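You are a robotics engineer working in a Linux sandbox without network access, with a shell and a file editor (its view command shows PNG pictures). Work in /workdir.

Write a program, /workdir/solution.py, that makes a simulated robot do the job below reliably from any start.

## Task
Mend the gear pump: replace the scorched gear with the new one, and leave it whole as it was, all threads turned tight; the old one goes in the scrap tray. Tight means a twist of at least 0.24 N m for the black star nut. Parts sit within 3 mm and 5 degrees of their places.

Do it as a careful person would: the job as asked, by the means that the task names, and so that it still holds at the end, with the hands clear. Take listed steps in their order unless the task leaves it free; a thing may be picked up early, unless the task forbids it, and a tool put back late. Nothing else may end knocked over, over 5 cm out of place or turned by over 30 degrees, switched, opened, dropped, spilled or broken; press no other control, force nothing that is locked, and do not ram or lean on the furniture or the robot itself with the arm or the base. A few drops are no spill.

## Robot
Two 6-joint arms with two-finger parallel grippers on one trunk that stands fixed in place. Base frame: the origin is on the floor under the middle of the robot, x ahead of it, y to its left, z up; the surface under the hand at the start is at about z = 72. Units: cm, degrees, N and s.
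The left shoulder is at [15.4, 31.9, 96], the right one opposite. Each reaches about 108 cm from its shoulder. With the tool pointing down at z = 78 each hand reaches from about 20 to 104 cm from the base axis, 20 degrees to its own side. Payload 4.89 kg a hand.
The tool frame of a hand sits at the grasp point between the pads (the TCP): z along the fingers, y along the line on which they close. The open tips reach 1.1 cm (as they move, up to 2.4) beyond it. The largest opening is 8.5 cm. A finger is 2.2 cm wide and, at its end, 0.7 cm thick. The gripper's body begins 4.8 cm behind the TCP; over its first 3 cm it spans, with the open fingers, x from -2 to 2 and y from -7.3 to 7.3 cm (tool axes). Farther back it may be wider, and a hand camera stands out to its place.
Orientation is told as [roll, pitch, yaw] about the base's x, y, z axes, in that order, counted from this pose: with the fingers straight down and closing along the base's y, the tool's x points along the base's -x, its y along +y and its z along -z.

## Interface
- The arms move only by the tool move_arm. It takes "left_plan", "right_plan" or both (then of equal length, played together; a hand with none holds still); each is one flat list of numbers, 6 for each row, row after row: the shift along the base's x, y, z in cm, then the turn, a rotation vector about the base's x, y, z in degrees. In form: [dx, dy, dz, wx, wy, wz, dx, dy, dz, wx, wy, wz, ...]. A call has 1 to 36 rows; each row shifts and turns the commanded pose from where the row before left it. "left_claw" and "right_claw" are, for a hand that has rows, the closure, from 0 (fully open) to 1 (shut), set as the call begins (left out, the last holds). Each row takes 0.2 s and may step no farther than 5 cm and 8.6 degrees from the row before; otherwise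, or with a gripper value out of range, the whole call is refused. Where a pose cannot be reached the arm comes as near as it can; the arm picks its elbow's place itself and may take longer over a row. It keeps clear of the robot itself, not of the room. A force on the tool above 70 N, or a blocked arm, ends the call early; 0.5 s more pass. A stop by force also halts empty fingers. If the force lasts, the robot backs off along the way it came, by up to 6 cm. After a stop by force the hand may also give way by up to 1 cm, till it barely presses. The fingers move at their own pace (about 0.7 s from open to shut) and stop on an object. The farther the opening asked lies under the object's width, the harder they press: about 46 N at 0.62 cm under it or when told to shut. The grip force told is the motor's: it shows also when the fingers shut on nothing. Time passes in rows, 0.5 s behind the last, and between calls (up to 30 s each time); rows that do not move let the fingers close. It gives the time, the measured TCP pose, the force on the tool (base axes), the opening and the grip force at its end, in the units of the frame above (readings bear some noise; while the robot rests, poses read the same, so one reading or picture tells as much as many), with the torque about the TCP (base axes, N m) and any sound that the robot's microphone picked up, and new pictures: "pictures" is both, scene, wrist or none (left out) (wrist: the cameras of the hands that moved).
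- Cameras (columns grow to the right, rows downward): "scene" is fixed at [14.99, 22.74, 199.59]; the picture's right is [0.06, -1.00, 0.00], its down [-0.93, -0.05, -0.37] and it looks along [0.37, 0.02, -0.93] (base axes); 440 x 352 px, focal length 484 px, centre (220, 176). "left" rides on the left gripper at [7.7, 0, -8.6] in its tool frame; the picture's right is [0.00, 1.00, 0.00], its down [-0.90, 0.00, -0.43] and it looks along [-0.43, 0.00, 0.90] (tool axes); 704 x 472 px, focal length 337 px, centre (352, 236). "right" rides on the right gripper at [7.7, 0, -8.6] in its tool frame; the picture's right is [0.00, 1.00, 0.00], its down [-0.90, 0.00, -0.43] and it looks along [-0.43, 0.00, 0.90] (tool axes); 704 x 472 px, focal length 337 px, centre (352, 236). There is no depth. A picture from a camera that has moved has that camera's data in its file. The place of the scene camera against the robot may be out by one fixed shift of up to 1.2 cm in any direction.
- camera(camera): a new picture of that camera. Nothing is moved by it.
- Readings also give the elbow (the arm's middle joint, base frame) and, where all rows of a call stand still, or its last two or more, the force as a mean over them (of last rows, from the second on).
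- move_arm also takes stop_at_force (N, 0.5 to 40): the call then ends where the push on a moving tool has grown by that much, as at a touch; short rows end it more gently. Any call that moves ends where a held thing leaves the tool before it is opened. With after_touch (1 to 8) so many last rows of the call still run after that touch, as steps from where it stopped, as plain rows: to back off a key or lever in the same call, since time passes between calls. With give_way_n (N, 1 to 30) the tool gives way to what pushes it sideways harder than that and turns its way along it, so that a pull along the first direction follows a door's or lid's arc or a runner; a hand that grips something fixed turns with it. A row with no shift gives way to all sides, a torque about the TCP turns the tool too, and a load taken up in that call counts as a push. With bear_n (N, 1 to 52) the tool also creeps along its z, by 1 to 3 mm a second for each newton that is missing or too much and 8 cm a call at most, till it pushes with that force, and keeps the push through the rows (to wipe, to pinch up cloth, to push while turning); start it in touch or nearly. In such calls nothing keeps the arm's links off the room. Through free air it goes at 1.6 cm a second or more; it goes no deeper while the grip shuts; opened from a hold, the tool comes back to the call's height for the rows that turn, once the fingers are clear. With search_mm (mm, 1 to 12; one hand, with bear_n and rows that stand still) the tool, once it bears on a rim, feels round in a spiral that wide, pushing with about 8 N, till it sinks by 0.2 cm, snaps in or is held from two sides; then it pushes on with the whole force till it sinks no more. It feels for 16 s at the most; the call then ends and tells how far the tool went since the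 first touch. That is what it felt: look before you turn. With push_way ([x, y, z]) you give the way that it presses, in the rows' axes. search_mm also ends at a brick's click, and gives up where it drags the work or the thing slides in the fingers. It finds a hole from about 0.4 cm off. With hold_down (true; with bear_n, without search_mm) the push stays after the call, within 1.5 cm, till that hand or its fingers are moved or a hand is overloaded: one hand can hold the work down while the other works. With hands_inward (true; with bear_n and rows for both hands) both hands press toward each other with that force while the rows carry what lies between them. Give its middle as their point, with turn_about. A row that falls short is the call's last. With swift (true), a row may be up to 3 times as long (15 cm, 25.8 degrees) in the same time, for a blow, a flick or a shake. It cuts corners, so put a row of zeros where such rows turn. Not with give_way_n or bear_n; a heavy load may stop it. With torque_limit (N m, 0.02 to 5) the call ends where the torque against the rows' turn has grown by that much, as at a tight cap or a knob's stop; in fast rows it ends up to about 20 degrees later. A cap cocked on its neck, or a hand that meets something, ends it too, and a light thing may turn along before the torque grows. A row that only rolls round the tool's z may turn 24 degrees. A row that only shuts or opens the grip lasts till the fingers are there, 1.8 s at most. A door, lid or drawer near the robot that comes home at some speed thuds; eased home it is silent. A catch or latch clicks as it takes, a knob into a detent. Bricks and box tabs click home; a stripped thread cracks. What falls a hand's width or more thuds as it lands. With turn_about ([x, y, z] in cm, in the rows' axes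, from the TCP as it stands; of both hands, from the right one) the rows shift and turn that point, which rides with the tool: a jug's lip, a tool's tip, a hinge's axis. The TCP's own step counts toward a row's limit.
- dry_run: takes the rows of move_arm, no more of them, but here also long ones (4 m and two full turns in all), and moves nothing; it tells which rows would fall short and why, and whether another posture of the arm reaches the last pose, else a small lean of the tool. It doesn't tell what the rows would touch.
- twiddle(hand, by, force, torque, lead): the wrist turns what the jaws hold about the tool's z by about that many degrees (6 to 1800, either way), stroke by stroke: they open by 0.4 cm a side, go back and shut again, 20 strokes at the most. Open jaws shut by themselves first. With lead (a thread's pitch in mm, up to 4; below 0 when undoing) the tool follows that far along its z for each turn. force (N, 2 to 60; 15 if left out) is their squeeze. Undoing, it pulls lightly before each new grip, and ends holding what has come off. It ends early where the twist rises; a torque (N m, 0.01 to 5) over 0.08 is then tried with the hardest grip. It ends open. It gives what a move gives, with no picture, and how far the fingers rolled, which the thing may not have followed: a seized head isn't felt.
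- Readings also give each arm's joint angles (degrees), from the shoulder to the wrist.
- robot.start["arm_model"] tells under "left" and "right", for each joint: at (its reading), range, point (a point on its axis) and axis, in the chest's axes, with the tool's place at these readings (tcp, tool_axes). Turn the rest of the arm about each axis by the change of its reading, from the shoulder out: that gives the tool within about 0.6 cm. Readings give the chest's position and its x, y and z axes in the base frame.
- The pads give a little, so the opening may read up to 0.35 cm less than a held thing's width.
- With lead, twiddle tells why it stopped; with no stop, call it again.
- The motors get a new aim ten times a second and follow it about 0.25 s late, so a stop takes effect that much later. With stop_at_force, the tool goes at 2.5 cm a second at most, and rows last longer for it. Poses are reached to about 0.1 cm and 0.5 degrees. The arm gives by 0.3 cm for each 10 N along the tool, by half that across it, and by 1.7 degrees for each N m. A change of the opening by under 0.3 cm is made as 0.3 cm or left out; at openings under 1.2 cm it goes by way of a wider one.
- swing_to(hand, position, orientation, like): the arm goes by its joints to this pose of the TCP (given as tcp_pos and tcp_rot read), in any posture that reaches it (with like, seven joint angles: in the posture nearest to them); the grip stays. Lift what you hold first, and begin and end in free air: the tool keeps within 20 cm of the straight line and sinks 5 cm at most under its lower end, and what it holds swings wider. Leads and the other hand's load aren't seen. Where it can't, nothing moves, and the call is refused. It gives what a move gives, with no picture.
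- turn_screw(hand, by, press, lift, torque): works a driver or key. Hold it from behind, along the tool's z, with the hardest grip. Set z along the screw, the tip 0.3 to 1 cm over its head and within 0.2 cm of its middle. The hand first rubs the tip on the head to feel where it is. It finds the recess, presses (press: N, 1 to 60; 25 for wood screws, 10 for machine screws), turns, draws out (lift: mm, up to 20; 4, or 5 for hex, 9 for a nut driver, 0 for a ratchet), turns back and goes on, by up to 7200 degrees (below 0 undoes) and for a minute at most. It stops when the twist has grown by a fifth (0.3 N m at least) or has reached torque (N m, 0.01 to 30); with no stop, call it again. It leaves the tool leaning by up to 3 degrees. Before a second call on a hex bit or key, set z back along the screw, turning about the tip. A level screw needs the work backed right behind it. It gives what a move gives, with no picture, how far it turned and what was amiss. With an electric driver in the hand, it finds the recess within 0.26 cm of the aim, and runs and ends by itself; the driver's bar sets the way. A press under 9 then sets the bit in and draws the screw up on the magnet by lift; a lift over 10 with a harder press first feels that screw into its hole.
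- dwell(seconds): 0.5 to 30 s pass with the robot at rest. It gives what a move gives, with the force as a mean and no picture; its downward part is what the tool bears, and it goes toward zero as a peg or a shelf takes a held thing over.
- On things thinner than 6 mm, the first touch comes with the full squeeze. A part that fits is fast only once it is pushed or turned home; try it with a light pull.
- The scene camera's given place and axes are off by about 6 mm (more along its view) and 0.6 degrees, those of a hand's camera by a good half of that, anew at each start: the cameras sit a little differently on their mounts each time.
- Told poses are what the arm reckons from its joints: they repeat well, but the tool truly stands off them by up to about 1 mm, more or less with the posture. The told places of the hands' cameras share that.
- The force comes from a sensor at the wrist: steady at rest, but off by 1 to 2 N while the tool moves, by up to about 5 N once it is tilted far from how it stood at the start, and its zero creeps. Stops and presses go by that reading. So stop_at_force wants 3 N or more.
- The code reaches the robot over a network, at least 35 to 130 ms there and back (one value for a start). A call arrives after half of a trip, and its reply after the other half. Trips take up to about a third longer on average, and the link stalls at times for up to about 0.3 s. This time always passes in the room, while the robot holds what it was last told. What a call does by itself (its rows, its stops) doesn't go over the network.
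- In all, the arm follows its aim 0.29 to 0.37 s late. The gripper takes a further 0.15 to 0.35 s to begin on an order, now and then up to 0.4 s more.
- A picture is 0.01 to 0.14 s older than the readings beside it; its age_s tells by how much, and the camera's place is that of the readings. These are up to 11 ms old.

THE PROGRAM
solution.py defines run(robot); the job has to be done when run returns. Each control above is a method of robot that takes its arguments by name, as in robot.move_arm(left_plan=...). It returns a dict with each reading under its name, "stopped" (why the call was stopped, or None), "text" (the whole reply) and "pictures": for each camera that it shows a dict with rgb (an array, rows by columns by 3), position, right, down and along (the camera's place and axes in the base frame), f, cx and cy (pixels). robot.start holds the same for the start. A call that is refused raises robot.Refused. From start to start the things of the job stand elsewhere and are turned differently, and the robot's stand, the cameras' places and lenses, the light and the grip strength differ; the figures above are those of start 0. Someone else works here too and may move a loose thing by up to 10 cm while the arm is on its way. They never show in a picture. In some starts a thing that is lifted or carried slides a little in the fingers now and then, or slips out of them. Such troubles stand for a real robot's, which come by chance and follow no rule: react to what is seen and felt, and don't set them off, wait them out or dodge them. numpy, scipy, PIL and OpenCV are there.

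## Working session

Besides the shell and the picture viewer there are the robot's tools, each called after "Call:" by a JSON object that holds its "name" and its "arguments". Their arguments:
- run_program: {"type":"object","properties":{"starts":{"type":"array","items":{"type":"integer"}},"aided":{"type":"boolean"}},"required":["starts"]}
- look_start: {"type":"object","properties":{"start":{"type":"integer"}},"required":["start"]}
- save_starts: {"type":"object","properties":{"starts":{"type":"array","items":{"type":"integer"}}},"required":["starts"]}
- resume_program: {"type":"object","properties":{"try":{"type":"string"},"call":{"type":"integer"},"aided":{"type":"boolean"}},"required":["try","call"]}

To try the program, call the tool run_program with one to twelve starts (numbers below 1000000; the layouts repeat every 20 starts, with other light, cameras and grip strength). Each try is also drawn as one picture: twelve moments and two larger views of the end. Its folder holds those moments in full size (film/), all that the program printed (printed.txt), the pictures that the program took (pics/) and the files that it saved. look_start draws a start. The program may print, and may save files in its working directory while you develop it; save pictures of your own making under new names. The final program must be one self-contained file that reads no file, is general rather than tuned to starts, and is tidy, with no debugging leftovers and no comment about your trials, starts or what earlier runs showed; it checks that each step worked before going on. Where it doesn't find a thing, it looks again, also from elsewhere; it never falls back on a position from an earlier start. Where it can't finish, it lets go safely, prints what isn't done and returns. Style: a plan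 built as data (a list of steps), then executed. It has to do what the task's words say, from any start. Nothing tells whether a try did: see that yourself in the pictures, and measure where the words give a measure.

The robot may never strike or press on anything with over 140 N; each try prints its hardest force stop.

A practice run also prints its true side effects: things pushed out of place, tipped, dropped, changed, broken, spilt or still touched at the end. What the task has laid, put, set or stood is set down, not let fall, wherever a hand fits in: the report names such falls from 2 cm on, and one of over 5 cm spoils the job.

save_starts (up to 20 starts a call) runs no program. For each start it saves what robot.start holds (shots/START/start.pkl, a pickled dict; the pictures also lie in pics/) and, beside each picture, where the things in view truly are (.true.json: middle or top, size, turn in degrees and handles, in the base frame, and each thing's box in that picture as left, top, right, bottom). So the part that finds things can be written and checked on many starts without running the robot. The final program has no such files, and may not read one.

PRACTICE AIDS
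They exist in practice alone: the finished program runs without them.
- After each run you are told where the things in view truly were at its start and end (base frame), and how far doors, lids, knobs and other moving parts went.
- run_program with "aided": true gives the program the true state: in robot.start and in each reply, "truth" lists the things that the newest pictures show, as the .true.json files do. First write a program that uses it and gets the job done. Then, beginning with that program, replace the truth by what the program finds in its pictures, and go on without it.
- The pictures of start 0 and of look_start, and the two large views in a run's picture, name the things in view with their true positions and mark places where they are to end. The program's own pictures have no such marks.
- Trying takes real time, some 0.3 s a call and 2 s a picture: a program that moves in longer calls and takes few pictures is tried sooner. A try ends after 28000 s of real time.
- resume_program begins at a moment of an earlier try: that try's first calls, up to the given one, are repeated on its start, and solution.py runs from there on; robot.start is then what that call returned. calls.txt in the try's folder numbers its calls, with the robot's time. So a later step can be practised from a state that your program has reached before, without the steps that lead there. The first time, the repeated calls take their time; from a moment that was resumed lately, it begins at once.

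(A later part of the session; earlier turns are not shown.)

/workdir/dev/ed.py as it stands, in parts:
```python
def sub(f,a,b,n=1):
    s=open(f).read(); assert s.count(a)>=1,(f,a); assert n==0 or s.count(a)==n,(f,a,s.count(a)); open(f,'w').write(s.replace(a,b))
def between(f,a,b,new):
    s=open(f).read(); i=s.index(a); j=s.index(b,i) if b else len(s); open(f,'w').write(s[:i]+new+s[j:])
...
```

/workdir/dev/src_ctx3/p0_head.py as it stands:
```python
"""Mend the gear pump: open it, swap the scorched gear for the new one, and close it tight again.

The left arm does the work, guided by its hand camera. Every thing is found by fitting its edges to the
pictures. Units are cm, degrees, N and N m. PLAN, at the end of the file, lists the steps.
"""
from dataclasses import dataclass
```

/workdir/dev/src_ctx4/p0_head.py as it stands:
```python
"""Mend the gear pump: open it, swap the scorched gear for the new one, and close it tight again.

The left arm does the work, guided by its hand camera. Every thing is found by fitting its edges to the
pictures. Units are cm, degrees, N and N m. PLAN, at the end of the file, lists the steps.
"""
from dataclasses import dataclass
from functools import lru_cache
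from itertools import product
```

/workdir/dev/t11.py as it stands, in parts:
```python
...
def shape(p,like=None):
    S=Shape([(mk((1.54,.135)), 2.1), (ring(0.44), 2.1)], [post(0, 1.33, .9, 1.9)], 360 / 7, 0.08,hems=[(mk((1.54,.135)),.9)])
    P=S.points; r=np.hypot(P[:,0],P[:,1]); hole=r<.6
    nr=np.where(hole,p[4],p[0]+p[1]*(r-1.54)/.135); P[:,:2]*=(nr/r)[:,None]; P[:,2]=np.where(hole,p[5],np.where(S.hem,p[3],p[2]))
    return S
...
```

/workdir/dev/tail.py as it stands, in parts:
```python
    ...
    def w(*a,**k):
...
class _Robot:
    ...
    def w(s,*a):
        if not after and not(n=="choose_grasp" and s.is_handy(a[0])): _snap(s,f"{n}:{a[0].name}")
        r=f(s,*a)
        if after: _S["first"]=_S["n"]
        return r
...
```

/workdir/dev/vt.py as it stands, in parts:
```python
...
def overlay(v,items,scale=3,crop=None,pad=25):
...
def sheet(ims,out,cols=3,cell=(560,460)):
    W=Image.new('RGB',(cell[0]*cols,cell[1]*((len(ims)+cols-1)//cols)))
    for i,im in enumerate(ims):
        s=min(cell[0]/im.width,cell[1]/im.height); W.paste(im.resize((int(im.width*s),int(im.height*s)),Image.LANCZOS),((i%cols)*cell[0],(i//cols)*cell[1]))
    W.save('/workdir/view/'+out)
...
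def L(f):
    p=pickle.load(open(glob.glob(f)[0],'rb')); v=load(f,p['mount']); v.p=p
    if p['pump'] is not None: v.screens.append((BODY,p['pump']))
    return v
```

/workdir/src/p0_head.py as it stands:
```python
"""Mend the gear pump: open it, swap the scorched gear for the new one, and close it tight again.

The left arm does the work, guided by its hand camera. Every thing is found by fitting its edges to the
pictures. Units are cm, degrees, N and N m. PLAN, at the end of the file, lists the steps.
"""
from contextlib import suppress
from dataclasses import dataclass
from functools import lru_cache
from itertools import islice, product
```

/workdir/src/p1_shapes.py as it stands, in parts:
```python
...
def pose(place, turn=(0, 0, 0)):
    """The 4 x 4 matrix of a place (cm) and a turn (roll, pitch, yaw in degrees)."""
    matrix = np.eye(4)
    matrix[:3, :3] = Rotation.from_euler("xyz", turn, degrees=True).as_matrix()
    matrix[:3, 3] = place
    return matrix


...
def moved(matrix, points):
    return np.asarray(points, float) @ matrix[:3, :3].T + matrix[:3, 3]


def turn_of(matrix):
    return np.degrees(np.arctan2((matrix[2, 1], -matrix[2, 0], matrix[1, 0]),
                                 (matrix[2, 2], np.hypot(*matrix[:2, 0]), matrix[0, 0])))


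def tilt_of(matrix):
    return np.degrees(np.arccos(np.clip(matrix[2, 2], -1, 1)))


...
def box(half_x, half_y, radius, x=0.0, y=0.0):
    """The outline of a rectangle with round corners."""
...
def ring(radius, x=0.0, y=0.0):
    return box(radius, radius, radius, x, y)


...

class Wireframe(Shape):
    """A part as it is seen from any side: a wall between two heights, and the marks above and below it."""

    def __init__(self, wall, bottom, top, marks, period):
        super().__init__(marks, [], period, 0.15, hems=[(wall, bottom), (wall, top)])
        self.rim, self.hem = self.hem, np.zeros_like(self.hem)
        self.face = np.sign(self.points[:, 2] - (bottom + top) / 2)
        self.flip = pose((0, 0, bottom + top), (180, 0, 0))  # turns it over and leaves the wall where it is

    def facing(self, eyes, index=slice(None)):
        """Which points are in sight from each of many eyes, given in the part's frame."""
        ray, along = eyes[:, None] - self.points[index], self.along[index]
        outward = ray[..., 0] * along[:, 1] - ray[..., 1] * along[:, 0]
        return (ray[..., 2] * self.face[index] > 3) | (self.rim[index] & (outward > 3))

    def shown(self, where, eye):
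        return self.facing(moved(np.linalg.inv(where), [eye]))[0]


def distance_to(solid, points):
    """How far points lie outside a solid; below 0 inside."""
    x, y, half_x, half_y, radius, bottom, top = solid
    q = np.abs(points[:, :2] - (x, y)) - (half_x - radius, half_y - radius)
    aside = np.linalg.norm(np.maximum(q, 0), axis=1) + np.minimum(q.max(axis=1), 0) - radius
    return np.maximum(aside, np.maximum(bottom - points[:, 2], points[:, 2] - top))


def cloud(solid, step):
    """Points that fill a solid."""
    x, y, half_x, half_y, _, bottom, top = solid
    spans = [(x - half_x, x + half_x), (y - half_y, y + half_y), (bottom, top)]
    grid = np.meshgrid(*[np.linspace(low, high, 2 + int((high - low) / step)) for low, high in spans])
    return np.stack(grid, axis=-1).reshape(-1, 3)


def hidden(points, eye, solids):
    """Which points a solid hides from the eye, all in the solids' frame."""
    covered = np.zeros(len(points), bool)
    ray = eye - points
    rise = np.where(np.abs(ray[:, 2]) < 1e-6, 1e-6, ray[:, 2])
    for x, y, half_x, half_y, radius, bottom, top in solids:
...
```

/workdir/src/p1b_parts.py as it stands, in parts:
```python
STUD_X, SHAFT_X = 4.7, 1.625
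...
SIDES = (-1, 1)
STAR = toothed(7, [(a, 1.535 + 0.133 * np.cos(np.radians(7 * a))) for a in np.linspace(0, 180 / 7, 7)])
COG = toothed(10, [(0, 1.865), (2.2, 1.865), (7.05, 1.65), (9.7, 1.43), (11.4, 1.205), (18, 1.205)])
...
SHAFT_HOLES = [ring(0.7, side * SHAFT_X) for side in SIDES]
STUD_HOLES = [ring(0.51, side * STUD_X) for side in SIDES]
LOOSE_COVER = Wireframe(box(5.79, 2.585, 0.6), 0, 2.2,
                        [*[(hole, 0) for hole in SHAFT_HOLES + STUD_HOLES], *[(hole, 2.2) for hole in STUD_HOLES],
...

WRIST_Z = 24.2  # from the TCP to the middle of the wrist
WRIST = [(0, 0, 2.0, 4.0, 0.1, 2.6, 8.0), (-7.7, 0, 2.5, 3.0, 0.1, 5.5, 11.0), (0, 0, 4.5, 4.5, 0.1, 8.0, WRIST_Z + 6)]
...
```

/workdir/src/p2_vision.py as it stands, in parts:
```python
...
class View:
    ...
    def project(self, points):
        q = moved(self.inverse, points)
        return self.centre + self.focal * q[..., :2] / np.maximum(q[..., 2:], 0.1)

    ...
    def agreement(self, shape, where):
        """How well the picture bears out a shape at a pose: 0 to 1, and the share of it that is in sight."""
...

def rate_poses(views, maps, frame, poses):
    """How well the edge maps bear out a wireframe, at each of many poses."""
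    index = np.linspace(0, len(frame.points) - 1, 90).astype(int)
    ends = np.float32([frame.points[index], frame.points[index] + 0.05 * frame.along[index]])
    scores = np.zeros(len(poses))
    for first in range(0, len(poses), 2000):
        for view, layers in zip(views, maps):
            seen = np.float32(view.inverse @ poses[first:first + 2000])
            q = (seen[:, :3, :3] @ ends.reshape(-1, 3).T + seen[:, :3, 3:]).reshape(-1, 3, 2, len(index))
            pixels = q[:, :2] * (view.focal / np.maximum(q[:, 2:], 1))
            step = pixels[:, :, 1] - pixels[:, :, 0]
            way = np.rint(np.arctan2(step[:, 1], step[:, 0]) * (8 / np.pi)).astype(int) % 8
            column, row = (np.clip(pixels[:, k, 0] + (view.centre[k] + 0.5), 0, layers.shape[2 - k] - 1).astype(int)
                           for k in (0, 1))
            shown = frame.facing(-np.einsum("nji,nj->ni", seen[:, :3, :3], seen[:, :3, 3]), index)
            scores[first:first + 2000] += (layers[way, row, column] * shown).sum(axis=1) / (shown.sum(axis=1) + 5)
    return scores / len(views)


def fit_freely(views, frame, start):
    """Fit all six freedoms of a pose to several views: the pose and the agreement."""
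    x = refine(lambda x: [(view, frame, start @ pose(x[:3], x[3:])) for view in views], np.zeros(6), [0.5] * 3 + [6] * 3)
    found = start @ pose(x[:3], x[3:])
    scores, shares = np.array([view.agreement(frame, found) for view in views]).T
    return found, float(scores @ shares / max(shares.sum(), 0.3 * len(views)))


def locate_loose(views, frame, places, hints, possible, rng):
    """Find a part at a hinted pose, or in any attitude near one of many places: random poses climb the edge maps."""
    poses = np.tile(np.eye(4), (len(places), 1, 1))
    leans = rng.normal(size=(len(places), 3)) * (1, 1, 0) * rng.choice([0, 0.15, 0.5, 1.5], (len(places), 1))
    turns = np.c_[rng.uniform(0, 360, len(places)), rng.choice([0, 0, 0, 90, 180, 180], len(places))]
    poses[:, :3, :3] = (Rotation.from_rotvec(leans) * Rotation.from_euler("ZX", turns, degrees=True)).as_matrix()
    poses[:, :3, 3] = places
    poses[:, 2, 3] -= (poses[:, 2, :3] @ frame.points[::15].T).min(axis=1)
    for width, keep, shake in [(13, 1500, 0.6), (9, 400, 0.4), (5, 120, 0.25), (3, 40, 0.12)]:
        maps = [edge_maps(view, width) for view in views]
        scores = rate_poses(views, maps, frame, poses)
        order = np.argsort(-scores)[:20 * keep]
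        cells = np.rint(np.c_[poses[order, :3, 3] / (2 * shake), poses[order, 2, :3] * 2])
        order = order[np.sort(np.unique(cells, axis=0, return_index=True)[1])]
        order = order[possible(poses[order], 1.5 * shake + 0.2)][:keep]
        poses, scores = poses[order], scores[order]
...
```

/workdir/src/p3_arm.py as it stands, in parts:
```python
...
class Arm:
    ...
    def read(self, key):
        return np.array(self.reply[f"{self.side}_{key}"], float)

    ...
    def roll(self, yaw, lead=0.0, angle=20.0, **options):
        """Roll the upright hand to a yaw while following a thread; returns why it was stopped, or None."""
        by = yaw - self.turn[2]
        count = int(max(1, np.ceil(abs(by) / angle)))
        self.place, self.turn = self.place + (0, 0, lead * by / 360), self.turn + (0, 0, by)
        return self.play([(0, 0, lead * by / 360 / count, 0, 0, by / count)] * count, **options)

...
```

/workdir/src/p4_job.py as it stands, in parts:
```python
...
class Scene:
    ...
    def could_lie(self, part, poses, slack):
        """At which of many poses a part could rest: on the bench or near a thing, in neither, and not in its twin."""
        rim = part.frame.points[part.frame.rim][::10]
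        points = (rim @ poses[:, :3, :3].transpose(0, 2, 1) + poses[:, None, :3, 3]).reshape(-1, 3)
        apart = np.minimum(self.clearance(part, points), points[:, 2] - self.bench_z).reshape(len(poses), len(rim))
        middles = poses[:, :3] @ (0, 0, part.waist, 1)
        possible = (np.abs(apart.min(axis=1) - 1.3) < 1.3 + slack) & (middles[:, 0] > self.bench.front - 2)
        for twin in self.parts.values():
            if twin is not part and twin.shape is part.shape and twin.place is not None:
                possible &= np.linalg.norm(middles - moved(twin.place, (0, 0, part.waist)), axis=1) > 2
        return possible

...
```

```bash
cd /workdir && cat dev/tail.py dev/mara.py dev/m_a.py dev/vt.py dev/ed.py dev/build.py; ls runs/025_start37 | head -100
```

```text
# ======== DEV TAIL (not part of the final program) ========
import pickle as _pk, functools as _ft, time as _tm
np.set_printoptions(suppress=True, precision=2, linewidth=250)
_log=open("log.txt","w",buffering=1); _S=dict(n=0,calls=0,depth=0,truth=[],job=None,prev={})
def _L(*a): print(" "*_S["depth"],*a,file=_log)
def _f(v):
    if isinstance(v,Part): return v.name
    if isinstance(v,Grasp): return f"G{_f(v.hand)} open{v.opening} plain={v.plain} rest{_f(v.rest)} yaw{v.yaw:.0f}"
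    if isinstance(v,np.ndarray) and len(v)>50: return f"[{len(v)}]"
    if isinstance(v,np.random.Generator): return ""
    if isinstance(v,Shape): return [k for k,x in globals().items() if x is v][0]
    if isinstance(v,np.ndarray) and v.shape==(4,4): return f"<{v[:3,3]} {turn_of(v).round(1)}>"
    if isinstance(v,(tuple,list)): return "("+", ".join(_f(x) for x in v)+")"
    if isinstance(v,(float,np.floating)): return f"{v:.2f}"
    if isinstance(v,(Job,View)): return ""
    return str(v)[:90]
def _trace(fn,enter):
    @_ft.wraps(fn)
    def w(*a,**k):
        head=fn.__name__+"("+" ".join(_f(x) for x in a if not callable(x) or isinstance(x,Shape))+")"
        if enter: _L(">",head)
        _S["depth"]+=1; t=_tm.process_time(); q=_S.get("quiet"); _S["quiet"]=q or fn.__name__ in("locate_in_hand","locate_loose")
        try: r=fn(*a,**k)
        except Exception as e: _S["depth"]-=1; _S["quiet"]=q; _L("!!",fn.__name__,repr(e)[:200]); raise
        _S["depth"]-=1; _S["quiet"]=q
        if not q and (r is not None or not enter): _L("=",head if not enter else fn.__name__,"->",_f(r),f"[{_tm.process_time()-t:.1f}s]" if _tm.process_time()-t>2 else "")
        return r
    return w
for _n,_v in list(vars(Job).items()):
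    if callable(_v) and _n not in("__init__","look","usual_yaw","grasp_pose","hand_pose","check_held","holds","travel","see") and not _n.startswith(("is_","obst","clearance")): setattr(Job,_n,_trace(_v,True))
for _n in ("choose_grasp","keep_spot"): setattr(Scene,_n,_trace(getattr(Scene,_n),True))
PLAN=[(s[0],getattr(Job,s[1].__name__),*s[2:]) for s in PLAN]
for _n in [n for n in ("locate","locate_in_hand","redness","locate_loose","fit_freely") if n in globals()]: globals()[_n]=_trace(globals()[_n],False)
_NAMES={"first nut":"black star nut","second nut":"black star nut","cover":"gear pump cover","wear plate":"bronze wear plate"}
def _held(r):
    j=_S["job"]
    if not(j and j.held and r.get("truth") and "left_tcp_pos" in r): return ""
    H=pose(r["left_tcp_pos"],r["left_tcp_rot"]); c=[t for t in r["truth"] if t["name"]==_NAMES.get(j.held.name,j.held.name) and "centre" in t]
    if not c: return "HELD unseen"
    t=min(c,key=lambda t:np.linalg.norm(t["centre"]-H[:3,3]))
    return f"HELD {moved(np.linalg.inv(H),t['centre'])} yaw {t['yaw']} tilt {t['tilt']}"
class _Robot:
    def __init__(s,r): s.r=r; s.start=r.start; s.Refused=r.Refused
    def __getattr__(s,name):
        def call(**k):
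            r=getattr(s.r,name)(**k); _S["calls"]+=1
            if name=="camera":
                _S["n"]+=1; j=_S["job"]; p=dict(r["pictures"][k["camera"]]); p.update(truth=r.get("truth"),tcp=j.arm.read("tcp_pos"),rot=j.arm.read("tcp_rot"),gap=j.arm.gap,mount=j.mount,pump=j.pump,grip=j.grip,held=j.held and j.held.name)
                _pk.dump(p,open(f"v{_S['n']:03d}.pkl","wb")); _L(f"PIC v{_S['n']:03d} #{_S['calls']}")
                for t in r.get("truth") or []:
                    if "centre" in t and t["name"] in("wooden gear holder","scrap tray","gear pump leaflet"):
                        o=_S["prev"].get(t["name"]); _S["prev"][t["name"]]=t["centre"]
                        if o and np.linalg.norm(np.subtract(o,t["centre"]))>.3: _L("MOVED",t["name"],o,t["centre"])
            elif name!="dry_run":
                side="right" if "right_plan" in k else "left"
                extra=[l[:160] for l in r["text"].split("\n") if not l.startswith(("left_","right_","chest","time_s","left joints","right joints"))]
                o=" ".join(f"{a[:6]}={_f(v)}" for a,v in k.items() if not a.endswith("plan"))
                _L(f"#{_S['calls']} t{r['time_s']:.0f} {name if name!='move_arm' else ''}{o} p{np.array(r[side+'_tcp_pos'])} r{np.array(r[side+'_tcp_rot'])} F{np.array(r[side+'_ft_force'])} Tz{r[side+'_torque'][2]} g{r[side+'_finger_gap']}/{r[side+'_grip_force']}",_held(r),*extra)
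            return r
        return call
def _snap(j,tag):
    _S["snap"]=_S.get("snap",0)+1; _L(f"SNAP s{_S['snap']:02d} {tag} lastpic v{_S['n']:03d}")
    _pk.dump(dict(tag=tag,n=_S["n"],pump=j.pump,tray=j.tray,holder=j.holder,bench_z=j.bench_z,bench=vars(j.bench),strangers=j.strangers,yaw_range=j.arm.yaw_range,first=_S.get("first"),parts={k:(p.place,p.spot,p.seat) for k,p in j.parts.items()},truth=j.arm.reply.get("truth")),open(f"s{_S['snap']:02d}.pk","wb"))
def _wrap(cls,n,after):
    f=getattr(cls,n)
    def w(s,*a):
        if not after and not(n=="choose_grasp" and s.is_handy(a[0])): _snap(s,f"{n}:{a[0].name}")
        r=f(s,*a)
        if after: _S["first"]=_S["n"]
        return r
    w.__name__=n; setattr(cls,n,w)
_wrap(Job,"search_for",0); _wrap(Scene,"choose_grasp",0); _wrap(Job,"map_bench",1)
PLAN=[(s[0],getattr(Job,s[1].__name__),*s[2:]) for s in PLAN]
_init=Job.__init__
def _init2(s,r): _S["job"]=s; _init(s,r)
Job.__init__=_init2
_run=run
def run(robot):
    try: _run(_Robot(robot))
    finally:
        j=_S["job"]; _L("END mount",j.mount,"pump",_f(j.pump)); _pk.dump((j.bench.bare,j.bench.corner) if j.bench else None,open("bench.pk","wb"))

# ---- drop marathon (dev only): drop a part again and again along its way, rescue it each time
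def _drop(job,name,lo,hi,way=None):
    rng=_S.setdefault("rng",np.random.default_rng(int(job.robot.start["pictures"]["left"]["rgb"].sum())+MARA_SEED))
    part=job.parts[name]
    if not job.held:
        job.find(part); job.keep_spot(part); job.pick(part)
        if job.on_stud(part): job.unscrew(part)
        job.lift()
    o=moved(job.pump,part.seat[:3,3])[:2] if part.seat is not None else job.pump[:2,3]
    d=rng.uniform(lo,hi); way=np.array(way if way else part.spot[:2,3]-o,float); p=o+way/np.linalg.norm(way)*d
    z=job.highest(part)-job.grip[2,3]+.9
    job.travel(np.array([*p,z]),np.array([0,0,job.usual_yaw(part)]))
    job.arm.set_gap(part.width+.7); job.arm.play([np.zeros(6)]*7); job.arm.set_gap(0)
    T=[t for t in job.arm.reply.get("truth") or [] if t["name"]==_NAMES.get(part.name,part.name)]
    _L("INJ",part.name,"at",(p-job.pump[:2,3]).round(1),"->",[((np.array(t["centre"])-job.pump[:3,3]).round(1).tolist(),t["yaw"],t["tilt"]) for t in T],"gap",job.arm.gap)
    job.recover()
def _rounds(name,n,lo,hi,way=None): return [x for k in range(n) for x in [("d",_drop,name,lo,hi,way),("r",Job.take_off,name)]]
_P={s[0]:i for i,s in enumerate(PLAN)}; MARA_SEED=0
PLAN=PLAN[:3]+_rounds("new gear",3,10,17,(-1,-.3))+_rounds("first nut",3,4,14)
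import sys,pickle,glob,time
exec(open("/workdir/src/p0_head.py").read())
import numpy as np
np.set_printoptions(suppress=True, precision=3, linewidth=200)
for f in ('p1_shapes','p1b_parts','p2_vision'):
    try: exec(open(f'/workdir/src/{f}.py').read())
    except FileNotFoundError: pass
from PIL import Image, ImageDraw
def load(f,mount=np.zeros(6)):
    p=pickle.load(open(glob.glob(f)[0],'rb'))
    tool=pose(p['tcp'],p['rot'])
    v=View(p,mount,tool,float(p['gap'])); v.gap=float(p['gap']); v.truth=p.get('truth'); v.name=glob.glob(f)[0]
    return v
def tru(v,name,near=None):
    c=[t for t in v.truth if t['name']==name and 'centre' in t]
    if not c: return None
    if near is not None: c.sort(key=lambda t:np.linalg.norm(np.subtract(t['centre'][:2],near[:2])))
    t=c[0]; return upright(t['centre'][0],t['centre'][1],t['foot_top_z'][0],t['yaw'])
def overlay(v,items,scale=3,crop=None,pad=25):
    im=Image.fromarray(np.clip(255*(v.rgb/255)**.8,0,255).astype(np.uint8)).resize((v.rgb.shape[1]*scale,v.rgb.shape[0]*scale),Image.BICUBIC)
    d=ImageDraw.Draw(im); allp=[]
    for it in items:
        shape,where=it[:2]; others=it[2] if len(it)>2 else ()
        P=moved(where,shape.points); s=v.sees(P)&shape.shown(where,v.camera[:3,3]); px=(v.project(P)+.5)*scale; allp.append(px[s])
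        for (x,y),k in zip(px,s):
            if k: d.ellipse([x-1,y-1,x+1,y+1],fill=(0,255,0))
    if crop is None:
        a=np.vstack(allp)
        if len(a): crop=(*(a.min(0)-pad),*(a.max(0)+pad))
    else: crop=[c*scale for c in crop]
    if crop is not None: im=im.crop([int(c) for c in crop])
    ImageDraw.Draw(im).text((3,3),v.name[-36:],fill=(255,255,0))
    return im
def sheet(ims,out,cols=3,cell=(560,460)):
    W=Image.new('RGB',(cell[0]*cols,cell[1]*((len(ims)+cols-1)//cols)))
    for i,im in enumerate(ims):
        s=min(cell[0]/im.width,cell[1]/im.height); W.paste(im.resize((int(im.width*s),int(im.height*s)),Image.LANCZOS),((i%cols)*cell[0],(i//cols)*cell[1]))
    W.save('/workdir/view/'+out)
def ortho(v,where,z,hx,hy,ppc=100):
    gx,gy=np.meshgrid(np.arange(-hx*ppc,hx*ppc+1)/ppc,np.arange(-hy*ppc,hy*ppc+1)/ppc)
    px=v.project(moved(where,np.dstack([gx,gy,np.full_like(gx,z)]))).astype(np.float32)
    im=Image.fromarray(np.clip(255*(np.maximum(cv2.remap(v.rgb,px[...,0],px[...,1],cv2.INTER_CUBIC),0)/255)**.8,0,255).astype(np.uint8)); d=ImageDraw.Draw(im)
    for x in np.arange(-int(hx),int(hx)+.1,1):
        for y in np.arange(-int(hy),int(hy)+.1,1):
            u,w=(x+hx)*ppc,(y+hy)*ppc; d.ellipse([u-1.5,w-1.5,u+1.5,w+1.5],fill=(255,0,0) if x or y else (0,255,0))
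    return im
def L(f):
    p=pickle.load(open(glob.glob(f)[0],'rb')); v=load(f,p['mount']); v.p=p
    if p['pump'] is not None: v.screens.append((BODY,p['pump']))
    return v
def sub(f,a,b,n=1):
    s=open(f).read(); assert s.count(a)>=1,(f,a); assert n==0 or s.count(a)==n,(f,a,s.count(a)); open(f,'w').write(s.replace(a,b))
def between(f,a,b,new):
    s=open(f).read(); i=s.index(a); j=s.index(b,i) if b else len(s); open(f,'w').write(s[:i]+new+s[j:])
p0,p1,pb,p2,p3,p4=[f'/workdir/src/{n}.py' for n in('p0_head','p1_shapes','p1b_parts','p2_vision','p3_arm','p4_job')]
import sys,glob
s="".join(open(f).read() for f in sorted(glob.glob('/workdir/src/p*.py'),key=lambda f:f.replace('_','!')))
if 'final' not in sys.argv: s+=open('/workdir/dev/tail.py').read()
for f in sys.argv[1:]:
    if f.endswith('.py'): s+=open(f).read()
open('/workdir/solution.py','w').write(s); compile(s,'solution.py','exec'); print(len(s.split('\n')),'lines')
bench.pk
calls.txt
film
film.png
log.txt
pics
printed.txt
s01.pk
s02.pk
s03.pk
s04.pk
s05.pk
s06.pk
solution.py
v001.pkl
v002.pkl
v003.pkl
v004.pkl
v005.pkl
v006.pkl
v007.pkl
v008.pkl
v009.pkl
v010.pkl
v011.pkl
v012.pkl
v013.pkl
v014.pkl
v015.pkl
v016.pkl
v017.pkl
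v018.pkl
v019.pkl
v020.pkl
v021.pkl
v022.pkl
v023.pkl
v024.pkl
v025.pkl
v026.pkl
v027.pkl
v028.pkl
v029.pkl
v030.pkl
v031.pkl
v032.pkl
v033.pkl
v034.pkl
v035.pkl
v036.pkl
v037.pkl
v038.pkl
v039.pkl
v040.pkl
v041.pkl
```

```bash
cd /workdir && for s in 37 38 39; do echo == $s; grep -E "INJ|SNAP|PIC|fit_freely|locate_loose|!!" runs/025_start$s/log.txt | cut -c1-170 | head -48; done; cat dev/t21.py 2>/dev/null | head -60
```

```text
== 37
   PIC v001 #4
  PIC v002 #6
  PIC v003 #8
  PIC v004 #10
  PIC v005 #12
  PIC v006 #14
   PIC v007 #17
   PIC v008 #20
   PIC v009 #23
   PIC v010 #30
  PIC v011 #34
 INJ new gear at [-10.8  -3.2] -> [([-15.4, 1.6, 1.6], -161.0, 117)] gap 0.0
   SNAP s01 search_for:new gear lastpic v011
     PIC v012 #48
     PIC v013 #51
     PIC v014 #54
    = locate_loose((, , ) LOOSE_GEAR [79533] (<[61.02 20.11 72.98] [  0.   -0.  -17.6]>) ) -> (<[61.74 22.94 74.36] [-121.2   75.   -49.3]>, 0.32) [4.8s]
  !! find Trouble('the new gear is not to be seen')
 !! take_off Trouble('the new gear is not to be seen')
   SNAP s02 search_for:new gear lastpic v014
     PIC v015 #58
     PIC v016 #61
     PIC v017 #64
    = locate_loose((, , ) LOOSE_GEAR [129529] (<[61.12 20.06 72.98] [  0.   -0.  -17.3]>) ) -> (<[61.64 26.11 73.87] [ 93.1  -8.1 -17.5]>, 0.29) [5.6s]
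  !! find Trouble('the new gear is not to be seen')
 !! take_off Trouble('the new gear is not to be seen')
   SNAP s03 search_for:new gear lastpic v017
     PIC v018 #68
     PIC v019 #71
     PIC v020 #74
    = locate_loose((, , ) LOOSE_GEAR [150249] (<[61.11 20.1  72.98] [  0.   -0.  -17.3]>) ) -> (<[47.76 27.92 73.86] [ 136.3  -85.3 -137.1]>, 0.53) [5.9s]
    PIC v021 #78
    PIC v022 #83
    PIC v023 #88
    = fit_freely((, , ) LOOSE_GEAR <[47.76 27.92 73.86] [ 136.3  -85.3 -137.1]>) -> (<[47.57 27.92 73.96] [ 152.7  -85.9 -153.7]>, 0.15) 
    = fit_freely((, , ) LOOSE_GEAR <[47.57 27.92 73.96] [ 152.7  -85.9 -153.7]>) -> (<[47.54 27.85 73.93] [ 173.1  -87.5 -174.4]>, 0.16) 
    = fit_freely((, , ) LOOSE_GEAR <[44.35 27.93 73.79] [  -6.9  -87.5 -174.4]>) -> (<[44.37 27.97 73.76] [ -19.5  -86.7 -161.5]>, 0.15) 
  !! find Trouble('the new gear is not to be seen')
 !! take_off Trouble('the new gear is not to be seen')
   SNAP s04 search_for:new gear lastpic v023
     PIC v024 #94
     PIC v025 #97
     PIC v026 #100
    = locate_loose((, , ) LOOSE_GEAR [125141] (<[61.11 20.05 72.98] [  0.   -0.  -17.3]>) ) -> (<[47.56 27.4  74.8 ] [-94.  -63.9  88.5]>, 0.53) [5.7s]
    PIC v027 #104
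    PIC v028 #109
    PIC v029 #114
    = fit_freely((, , ) LOOSE_GEAR <[47.56 27.4  74.8 ] [-94.  -63.9  88.5]>) -> (<[47.83 27.75 74.54] [-91.1 -61.2  89.4]>, 0.14) 
== 38
   PIC v001 #4
  PIC v002 #6
  PIC v003 #8
  PIC v004 #10
  PIC v005 #12
  PIC v006 #14
   PIC v007 #17
   PIC v008 #20
   PIC v009 #23
   PIC v010 #30
  PIC v011 #34
 INJ new gear at [-14.4  -4.3] -> [([-14.3, -4.5, 2.6], -114.0, 0)] gap 0.0
   SNAP s01 search_for:new gear lastpic v011
     PIC v012 #48
     PIC v013 #51
     PIC v014 #54
    = locate_loose((, , ) LOOSE_GEAR [84427] (<[59.35 -1.57 72.95] [  0.   -0.  -22.1]>) ) -> (<[35.2  15.41 71.96] [  -0.1   -0.1 -113.9]>, 0.54) [4.7s]
    PIC v015 #58
    PIC v016 #62
    PIC v017 #66
    = fit_freely((, , ) LOOSE_GEAR <[35.2  15.41 71.96] [  -0.1   -0.1 -113.9]>) -> (<[35.23 15.44 71.91] [  -0.1    0.5 -114.1]>, 0.54) 
    = fit_freely((, , ) LOOSE_GEAR <[35.23 15.44 71.91] [  -0.1    0.5 -114.1]>) -> (<[35.23 15.44 71.91] [  -0.1    0.5 -114.1]>, 0.54) 
    = fit_freely((, , ) LOOSE_GEAR <[35.23 15.41 75.11] [ 179.9    0.5 -114.1]>) -> (<[35.23 15.42 75.11] [ 179.8    0.3 -114.1]>, 0.51) 
    PIC v018 #69
   PIC v019 #71
  PIC v020 #75
 INJ new gear at [-11.2  -3.4] -> [([-8.6, -4.4, 2.5], -116.0, 32)] gap 0.0
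   SNAP s02 search_for:new gear lastpic v020
     PIC v021 #89
     PIC v022 #92
     PIC v023 #95
    = locate_loose((, , ) LOOSE_GEAR [86101] (<[59.33 -1.56 72.95] [  0.   -0.  -22.1]>) ) -> (<[41.16 15.39 74.92] [167.9 -30.4 175.3]>, 0.41) [4.9s]
    PIC v024 #99
    PIC v025 #104
    PIC v026 #109
    = fit_freely((, , ) LOOSE_GEAR <[41.16 15.39 74.92] [167.9 -30.4 175.3]>) -> (<[41.21 15.38 74.89] [169.1 -30.6 174.7]>, 0.43) 
    = fit_freely((, , ) LOOSE_GEAR <[41.21 15.38 74.89] [169.1 -30.6 174.7]>) -> (<[41.21 15.38 74.89] [169.1 -30.5 174.7]>, 0.43) 
    = fit_freely((, , ) LOOSE_GEAR <[39.67 16.13 72.18] [-10.9 -30.5 174.7]>) -> (<[39.68 16.13 72.18] [-10.8 -30.  174.6]>, 0.48) 
   SNAP s03 choose_grasp:new gear lastpic v026
    PIC v027 #132
    PIC v028 #145
    PIC v029 #149
    PIC v030 #153
    = fit_freely((, , ) LOOSE_GEAR <[63.52  9.97 71.95] [  0.   -0.  108.2]>) -> (<[63.34  9.95 71.88] [ -0.   -0.4 108.1]>, 0.53) 
    = fit_freely((, , ) LOOSE_GEAR <[63.34  9.95 71.88] [ -0.   -0.4 108.1]>) -> (<[63.34  9.95 71.88] [  0.   -0.3 108.1]>, 0.53) 
    = fit_freely((, , ) LOOSE_GEAR <[63.35  9.93 75.08] [-180.    -0.3  108.1]>) -> (<[63.35  9.94 75.08] [179.9   0.1 108.2]>, 0.50) 
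    PIC v031 #156
   PIC v032 #158
== 39
   PIC v001 #4
  PIC v002 #6
  PIC v003 #8
  PIC v004 #10
  PIC v005 #12
  PIC v006 #14
   PIC v007 #17
   PIC v008 #20
   PIC v009 #23
   PIC v010 #30
  PIC v011 #34
 INJ new gear at [-13.   -3.9] -> [([-9.6, -5.6, 2.5], -122.0, 32)] gap 0.0
   SNAP s01 search_for:new gear lastpic v011
     PIC v012 #48
     PIC v013 #51
     PIC v014 #54
    = locate_loose((, , ) LOOSE_GEAR [77316] (<[56.42  5.4  72.9 ] [  0.   -0.  -30.4]>) ) -> (<[45.18 14.39 74.85] [ 148.6   -0.1 -122.1]>, 0.43) [4.5s]
    PIC v015 #58
    PIC v016 #63
    PIC v017 #68
    = fit_freely((, , ) LOOSE_GEAR <[45.18 14.39 74.85] [ 148.6   -0.1 -122.1]>) -> (<[45.24 14.36 74.83] [ 148.1   -0.2 -122.4]>, 0.45) 
    = fit_freely((, , ) LOOSE_GEAR <[45.24 14.36 74.83] [ 148.1   -0.2 -122.4]>) -> (<[45.24 14.36 74.83] [ 148.1   -0.2 -122.4]>, 0.45) 
    = fit_freely((, , ) LOOSE_GEAR <[43.81 15.26 72.12] [ -31.9   -0.2 -122.4]>) -> (<[43.81 15.26 72.12] [ -31.8   -0.1 -122.4]>, 0.49) 
   SNAP s02 choose_grasp:new gear lastpic v017
  !! set_down Trouble('a move was stopped (stopped in row 5 (left hand): the held thing left the tool; the commanded pose is now the measured one)')
 !! take_off Trouble('a move was stopped (stopped in row 5 (left hand): the held thing left the tool; the commanded pose is now the measured one)')
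   SNAP s03 search_for:new gear lastpic v017
     PIC v018 #94
     PIC v019 #97
     PIC v020 #100
    = locate_loose((, , ) LOOSE_GEAR [78736] (<[56.44  5.41 72.9 ] [  0.   -0.  -30.4]>) ) -> (<[42.66 15.75 74.8 ] [105.4  44.3 134. ]>, 0.42) [4.8s]
    PIC v021 #104
    PIC v022 #109
    PIC v023 #114
    = fit_freely((, , ) LOOSE_GEAR <[42.66 15.75 74.8 ] [105.4  44.3 134. ]>) -> (<[42.59 15.89 74.63] [ 99.   43.5 130.5]>, 0.19) 
    = fit_freely((, , ) LOOSE_GEAR <[42.59 15.89 74.63] [ 99.   43.5 130.5]>) -> (<[42.65 15.98 74.38] [ 92.1  47.2 125.2]>, 0.21) 
    = fit_freely((, , ) LOOSE_GEAR <[45.31 17.76 74.3 ] [-87.9  47.2 125.2]>) -> (<[45.33 17.75 74.31] [-88.4  46.8 124.2]>, 0.22) 
  !! find Trouble('the new gear is not to be seen')
 !! take_off Trouble('the new gear is not to be seen')
   SNAP s04 search_for:new gear lastpic v023
     PIC v024 #120
     PIC v025 #123
     PIC v026 #126
    = locate_loose((, , ) LOOSE_GEAR [132698] (<[56.43  5.38 72.9 ] [  0.   -0.  -30.4]>) ) -> (<[52.27 19.68 79.34] [ 91.9 -13.6 -91.3]>, 0.53) [5.7s]
    PIC v027 #130
    PIC v028 #134
    PIC v029 #138
    = fit_freely((, , ) LOOSE_GEAR <[52.27 19.68 79.34] [ 91.9 -13.6 -91.3]>) -> (<[52.24 19.84 79.32] [ 87.2 -16.  -88.9]>, 0.14) 
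exec(open('/workdir/dev/vt.py').read())
V=[L(f'/workdir/runs/024_start36/v0{k}.pkl') for k in (39,40,41)]
w=pose((36.64,51.7,77.69),(177.9,-89.8,-177.5)); f,s=fit_freely(V,LOOSE_COVER,w)
print(s,[np.round(v.agreement(LOOSE_COVER,f),2) for v in V])
W=[L(f'/workdir/runs/024_start35/v0{k}.pkl') for k in (25,26,27)]
g,s=fit_freely(W,LOOSE_NUT,pose((68.4,8.92,74.09),(179.4,-.4,136.9))); print(s,g[:3,3],[np.round(v.agreement(LOOSE_NUT,g),2) for v in W])
sheet([overlay(v,[(LOOSE_COVER,f)],3,pad=60) for v in V]+[overlay(v,[(LOOSE_NUT,g)],5,pad=60) for v in W],'o.png',3,(450,380))
```

```bash
cd /workdir && cat > dev/t30.py <<'E'
exec(open('/workdir/dev/vt.py').read())
ims=[]
for run,ks in (('025_start37',(12,13,14)),('025_start38',(24,25,26)),('025_start39',(18,19,20))):
    for k in ks:
        v=L(f'/workdir/runs/{run}/v{k:03d}.pkl')
        t=[t for t in v.truth if t['name']=='new gear']
        print(run,k,t and {a:t[0][a] for a in t[0] if a in('centre','yaw','tilt','foot_top_z','size')})
        im=Image.fromarray(np.clip(255*(v.rgb/255)**.8,0,255).astype(np.uint8))
        if t:
            c=v.project(np.array(t[0]['centre'])); r=60 if run!='025_start38' else 90
            im=im.crop((int(c[0]-r),int(c[1]-r),int(c[0]+r),int(c[1]+r)))
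        ims.append(im)
sheet(ims,'o.png',3,(400,400))
E
python dev/t30.py
```

```text
025_start37 12 {'centre': [34.1, 26.5, 73.6], 'size': [3.8, 3.7, 5.0], 'yaw': -161.0, 'tilt': 117, 'foot_top_z': [70.7, 76.6]}
025_start37 13 {'centre': [34.1, 26.5, 73.6], 'size': [3.8, 3.7, 5.0], 'yaw': -161.0, 'tilt': 117, 'foot_top_z': [70.7, 76.6]}
025_start37 14 {'centre': [34.1, 26.5, 73.6], 'size': [3.8, 3.7, 5.0], 'yaw': -161.0, 'tilt': 117, 'foot_top_z': [70.7, 76.6]}
025_start38 24 {'centre': [40.9, 15.6, 74.4], 'size': [3.8, 3.7, 5.0], 'yaw': -116.0, 'tilt': 32, 'foot_top_z': [71.3, 77.5]}
025_start38 25 {'centre': [40.9, 15.6, 74.4], 'size': [3.8, 3.7, 5.0], 'yaw': -116.0, 'tilt': 32, 'foot_top_z': [71.3, 77.5]}
025_start38 26 {'centre': [40.9, 15.6, 74.4], 'size': [3.8, 3.7, 5.0], 'yaw': -116.0, 'tilt': 32, 'foot_top_z': [71.3, 77.5]}
025_start39 18 {'centre': [43.9, 16.1, 73.9], 'size': [3.8, 3.7, 5.0], 'yaw': -141.0, 'tilt': 90, 'foot_top_z': [71.5, 76.3]}
025_start39 19 {'centre': [43.9, 16.1, 73.9], 'size': [3.8, 3.7, 5.0], 'yaw': -141.0, 'tilt': 90, 'foot_top_z': [71.5, 76.3]}
025_start39 20 {'centre': [43.9, 16.1, 73.9], 'size': [3.8, 3.7, 5.0], 'yaw': -141.0, 'tilt': 90, 'foot_top_z': [71.5, 76.3]}
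```

View /workdir/view/o.png

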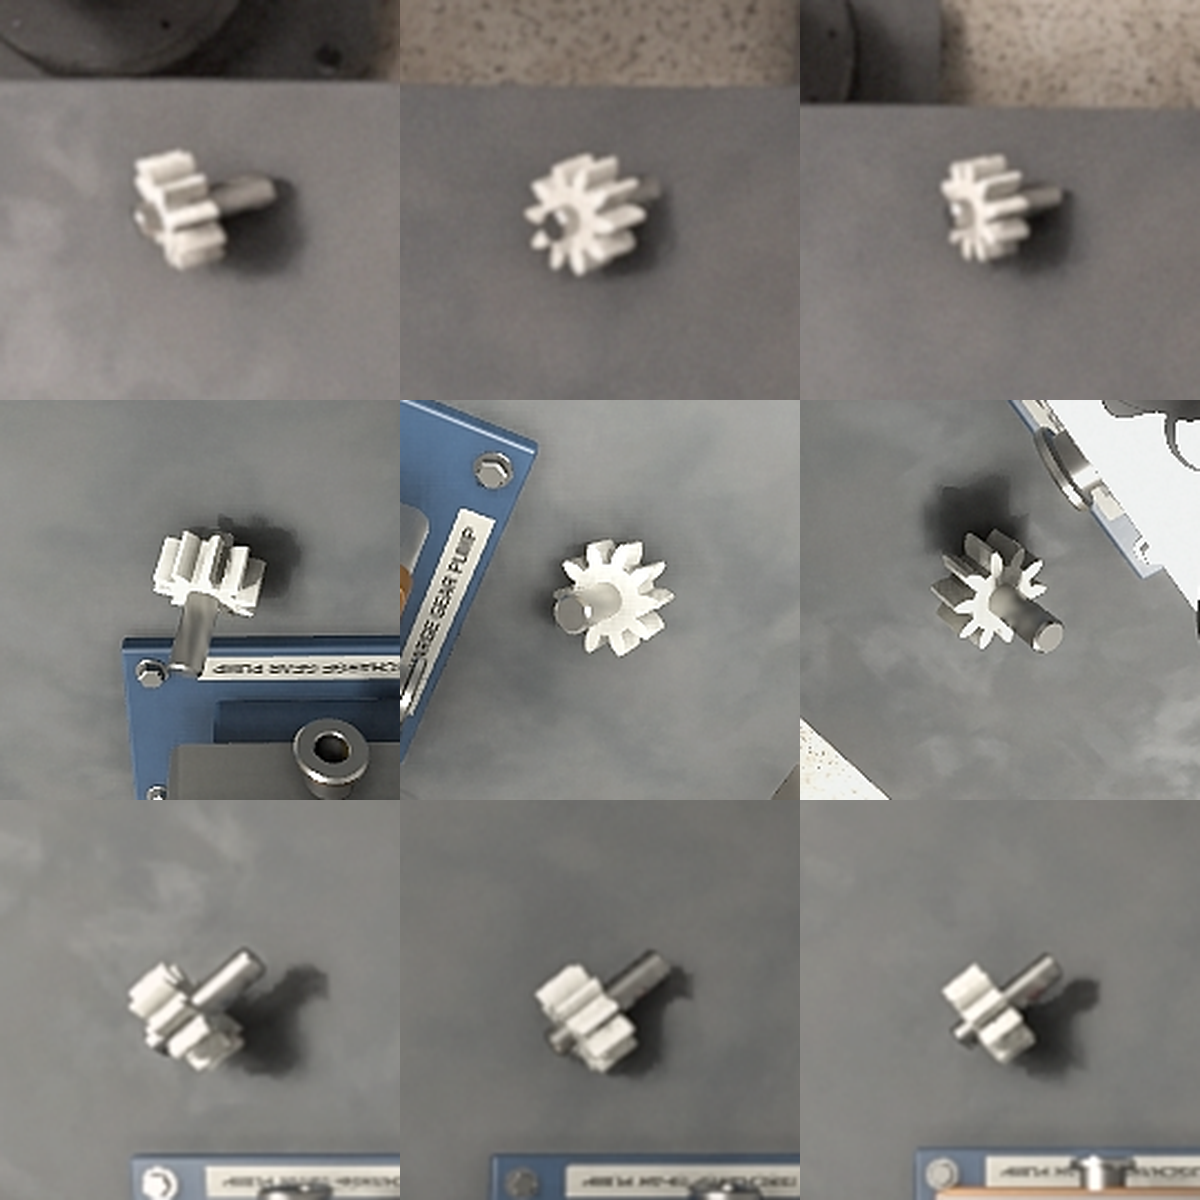

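```bash
cd /workdir && cp -r src dev/src_ctx5
cat > /tmp/e.py <<'E'
exec(open('/workdir/dev/ed.py').read())
between(p1,'class Wireframe(Shape):','def distance_to',
'''class Wireframe(Shape):
    """A part as it is seen from any side: its outlines, and the profile of its layers (outline, bottom, top)."""

    def __init__(self, outlines, layers, period):
        super().__init__(outlines, [], period)
        self.layers = layers
        self.flip = pose((0, 0, sum(layers[0][1:])), (180, 0, 0))  # turns it over and leaves the first layer in place
        self.hull = self.points[::10]
        upright_lines = []
        for line, bottom, top in layers:
            line = line[np.linalg.norm(line - np.roll(line, 1, axis=0), axis=1) > 0.01]
            before, after = ((np.roll(line, -k, axis=0) - np.roll(line, 1 - k, axis=0)) @ (1, 1j) for k in (0, 1))
            upright_lines += [(*line[k], z, np.angle(before[k]), np.angle(after[k] / before[k]))
                              for k in np.flatnonzero(np.angle(after / before) > 0.01)
                              for z in np.arange(bottom + 0.1, top - 0.05, 0.15)]
        *place, heading, bend = np.transpose(upright_lines)
        self.heading, self.bend = np.r_[np.zeros(len(self.points)), heading], np.r_[np.full(len(self.points), np.pi), bend]
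        self.points = np.vstack([self.points, np.transpose(place)])
        self.along = np.vstack([self.along, np.tile((0, 0, 1), (len(bend), 1))])
        self.hem = self.bend < np.pi

    @cached_property
    def sights(self):
        """Which points show from each of 18 x 36 directions."""
        body = np.zeros((110, 320, 320), np.uint8)
        for line, bottom, top in self.layers:
            section = cv2.fillPoly(np.zeros_like(body[0]), [np.int32(np.rint(line / 0.04) + 160)], 1)
            body[int(bottom / 0.05) + 3:int(top / 0.05) + 1] |= cv2.erode(section, np.ones((3, 3)))
        sights = []
        for polar, azimuth in product(np.radians(range(5, 180, 10)), np.radians(range(-175, 180, 10))):
            ray = np.array([np.cos(azimuth), np.sin(azimuth), 1 / np.tan(polar)]) * np.sin(polar)
            ray = ray + (self.hull.mean(axis=0) - self.points) / 25
            profile = (np.arctan2(ray[:, 1], ray[:, 0]) - self.heading) % np.pi < self.bend
            shown = (profile | (self.bend > 0.6)) & (np.linalg.norm(np.cross(ray, self.along), axis=1) > 0.25)
            way = self.points[shown, None] + ray[shown, None] * np.geomspace(0.12, 4, 20)[:, None]
            x, y, z = np.clip(np.rint(way / (0.04, 0.04, 0.05)) + (160, 160, 1), 0, (319, 319, 109)).astype(int).T
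            shown[shown] = ~body[z, y, x].any(axis=0)
            sights.append(shown)
        return np.array(sights)

    @cached_property
    def samples(self):
        """For each direction, the two ends of 64 short pieces of edge that show from there."""
        index = np.array([np.flatnonzero(shown)[np.arange(64) * shown.sum() // 64] for shown in self.sights])
        return np.float32(np.hstack([self.points[index], self.points[index] + 0.05 * self.along[index]])).transpose(0, 2, 1)

    def direction(self, eyes):
        """The numbers of the directions in which eyes stand, given in the part's frame."""
        x, y, z = (eyes - self.hull.mean(axis=0)).T
        polar, azimuth = np.degrees([np.arctan2(np.hypot(x, y), z), np.arctan2(y, x) + np.pi]) // 10
        return (36 * np.minimum(polar, 17) + azimuth % 36).astype(int)

    def shown(self, where, eye):
        return self.sights[self.direction(moved(np.linalg.inv(where), eye))]


''')
between(pb,'LOOSE_COVER =','WRIST_Z =',
'''COVER_EDGE, PLATE_EDGE = box(5.79, 2.585, 0.6), box(5.99, 2.875, 0.6)
BOSSES = [ring(0.95, side * SHAFT_X) for side in SIDES]
LOOSE_COVER = Wireframe([*product([COVER_EDGE, *STUD_HOLES], (0, 2.2)), *product(SHAFT_HOLES, [0]), *product(BOSSES, [2.6])],
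                        [(COVER_EDGE, 0, 2.2), *[(boss, 2.1, 2.6) for boss in BOSSES]], 180)
LOOSE_PLATE = Wireframe(list(product([PLATE_EDGE, *STUD_HOLES, *SHAFT_HOLES], (0, 0.8))), [(PLATE_EDGE, 0, 0.8)], 180)
LOOSE_NUT = Wireframe([(STAR, 0.88), (STAR, 2.1), (ring(0.43), 2.1), (ring(0.43), 0), (ring(0.88), 0)],
                      [(STAR, 0.88, 2.1), (ring(0.88), 0, 1.0)], 360 / 7)
LOOSE_GEAR = Wireframe([(COG, 0.8), (COG, 2.4), (ring(0.55), 5.0), (ring(0.55), 0)],
                       [(COG, 0.8, 2.4), (ring(0.6), 0, 5.0)], 36)

''')
sub(p0,'from functools import lru_cache','from functools import cached_property, lru_cache')
between(p2,'def rate_poses','def fit_freely',
'''def rate_poses(views, maps, frame, poses):
    """How well the edge maps bear out a wireframe, at each of many poses."""
    scores = np.zeros(len(poses))
    for first, (view, layers) in product(range(0, len(poses), 2000), zip(views, maps)):
        seen = np.float32(view.inverse @ poses[first:first + 2000])
        ends = frame.samples[frame.direction(-np.einsum("nji,nj->ni", seen[:, :3, :3], seen[:, :3, 3]))]
        q = (seen[:, :3, :3] @ ends + seen[:, :3, 3:]).reshape(len(seen), 3, 2, -1)
        pixels = q[:, :2] * (view.focal / np.maximum(q[:, 2:], 1))
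        step = pixels[:, :, 1] - pixels[:, :, 0]
        way = np.rint(np.arctan2(step[:, 1], step[:, 0]) * (8 / np.pi)).astype(int) % 8
        column, row = (np.clip(pixels[:, k, 0] + (view.centre[k] + 0.5), 0, layers.shape[2 - k] - 1).astype(int)
                       for k in (0, 1))
        scores[first:first + 2000] += layers[way, row, column].mean(axis=1)
    return scores / len(views)


''')
sub(p2,'frame.points[::15].T','frame.hull.T')
sub(p4,'''        rim = part.frame.points[part.frame.rim][::10]
''','''        rim = part.frame.hull
''')
E
python /tmp/e.py && cat > dev/t31.py <<'E'
exec(open('/workdir/dev/vt.py').read())
for fr in (LOOSE_GEAR,LOOSE_NUT,LOOSE_COVER,LOOSE_PLATE):
    t=time.time(); s=fr.sights; print(len(fr.points),(~fr.hem).sum(),s.sum(1).min(),s.sum(1).mean(),time.time()-t)
ims=[]
def show(run,ks,fr,w,sc=5):
    V=[L(f'/workdir/runs/{run}/v{k:03d}.pkl') for k in ks]
    for _ in range(2): w,s=fit_freely(V,fr,w)
    print(run,round(s,2),w[:3,3],turn_of(w),tilt_of(w),[np.round(v.agreement(fr,w),2) for v in V],'flip',fit_freely(V,fr,w@fr.flip)[1])
    ims.extend(overlay(v,[(fr,w)],sc,pad=40) for v in V)
show('025_start38',(24,25,26),LOOSE_GEAR,pose((39.68,16.13,72.18),(-10.8,-30,174.6)))
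show('025_start38',(15,16,17),LOOSE_GEAR,pose((35.23,15.44,71.91),(0,0,-114.1)))
show('024_start36',(39,40,41),LOOSE_COVER,pose((36.64,51.7,77.69),(177.9,-89.8,-177.5)),3)
show('024_start35',(25,26,27),LOOSE_NUT,pose((68.4,8.92,74.09),(179.4,-.4,136.9)))
sheet(ims,'o.png',3,(400,320))
E
python dev/t31.py
```

```text
2678 294 199 341.5895061728395 0.4585762023925781
888 208 111 163.18672839506172 0.2180027961730957
1668 652 213 423.9845679012346 0.4824197292327881
918 658 212 413.10185185185185 0.4475898742675781
025_start38 0.57 [39.674 16.141 72.201] [-10.301 -31.018 174.378] 32.52065730647582 [array([0.52, 1.2 ]), array([0.6 , 1.27]), array([0.6 , 1.22])] flip 0.505189691556309
025_start38 0.63 [35.218 15.449 71.909] [  -0.365    0.574 -114.26 ] 0.6805955473033144 [array([0.61, 1.21]), array([0.63, 1.22]), array([0.64, 1.26])] flip 0.5757087251770157
024_start36 0.41 [36.862 51.606 77.741] [-152.081  -86.92   152.685] 92.72116726412557 [array([0.24, 0.51]), array([0.29, 0.45]), array([0.71, 0.44])] flip 0.4690851738382894
024_start35 0.74 [68.466  8.843 74.006] [179.292  -0.841 136.224] 178.9008820699498 [array([0.78, 0.88]), array([0.76, 0.83]), array([0.68, 0.88])] flip 0.6202793047478427
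```

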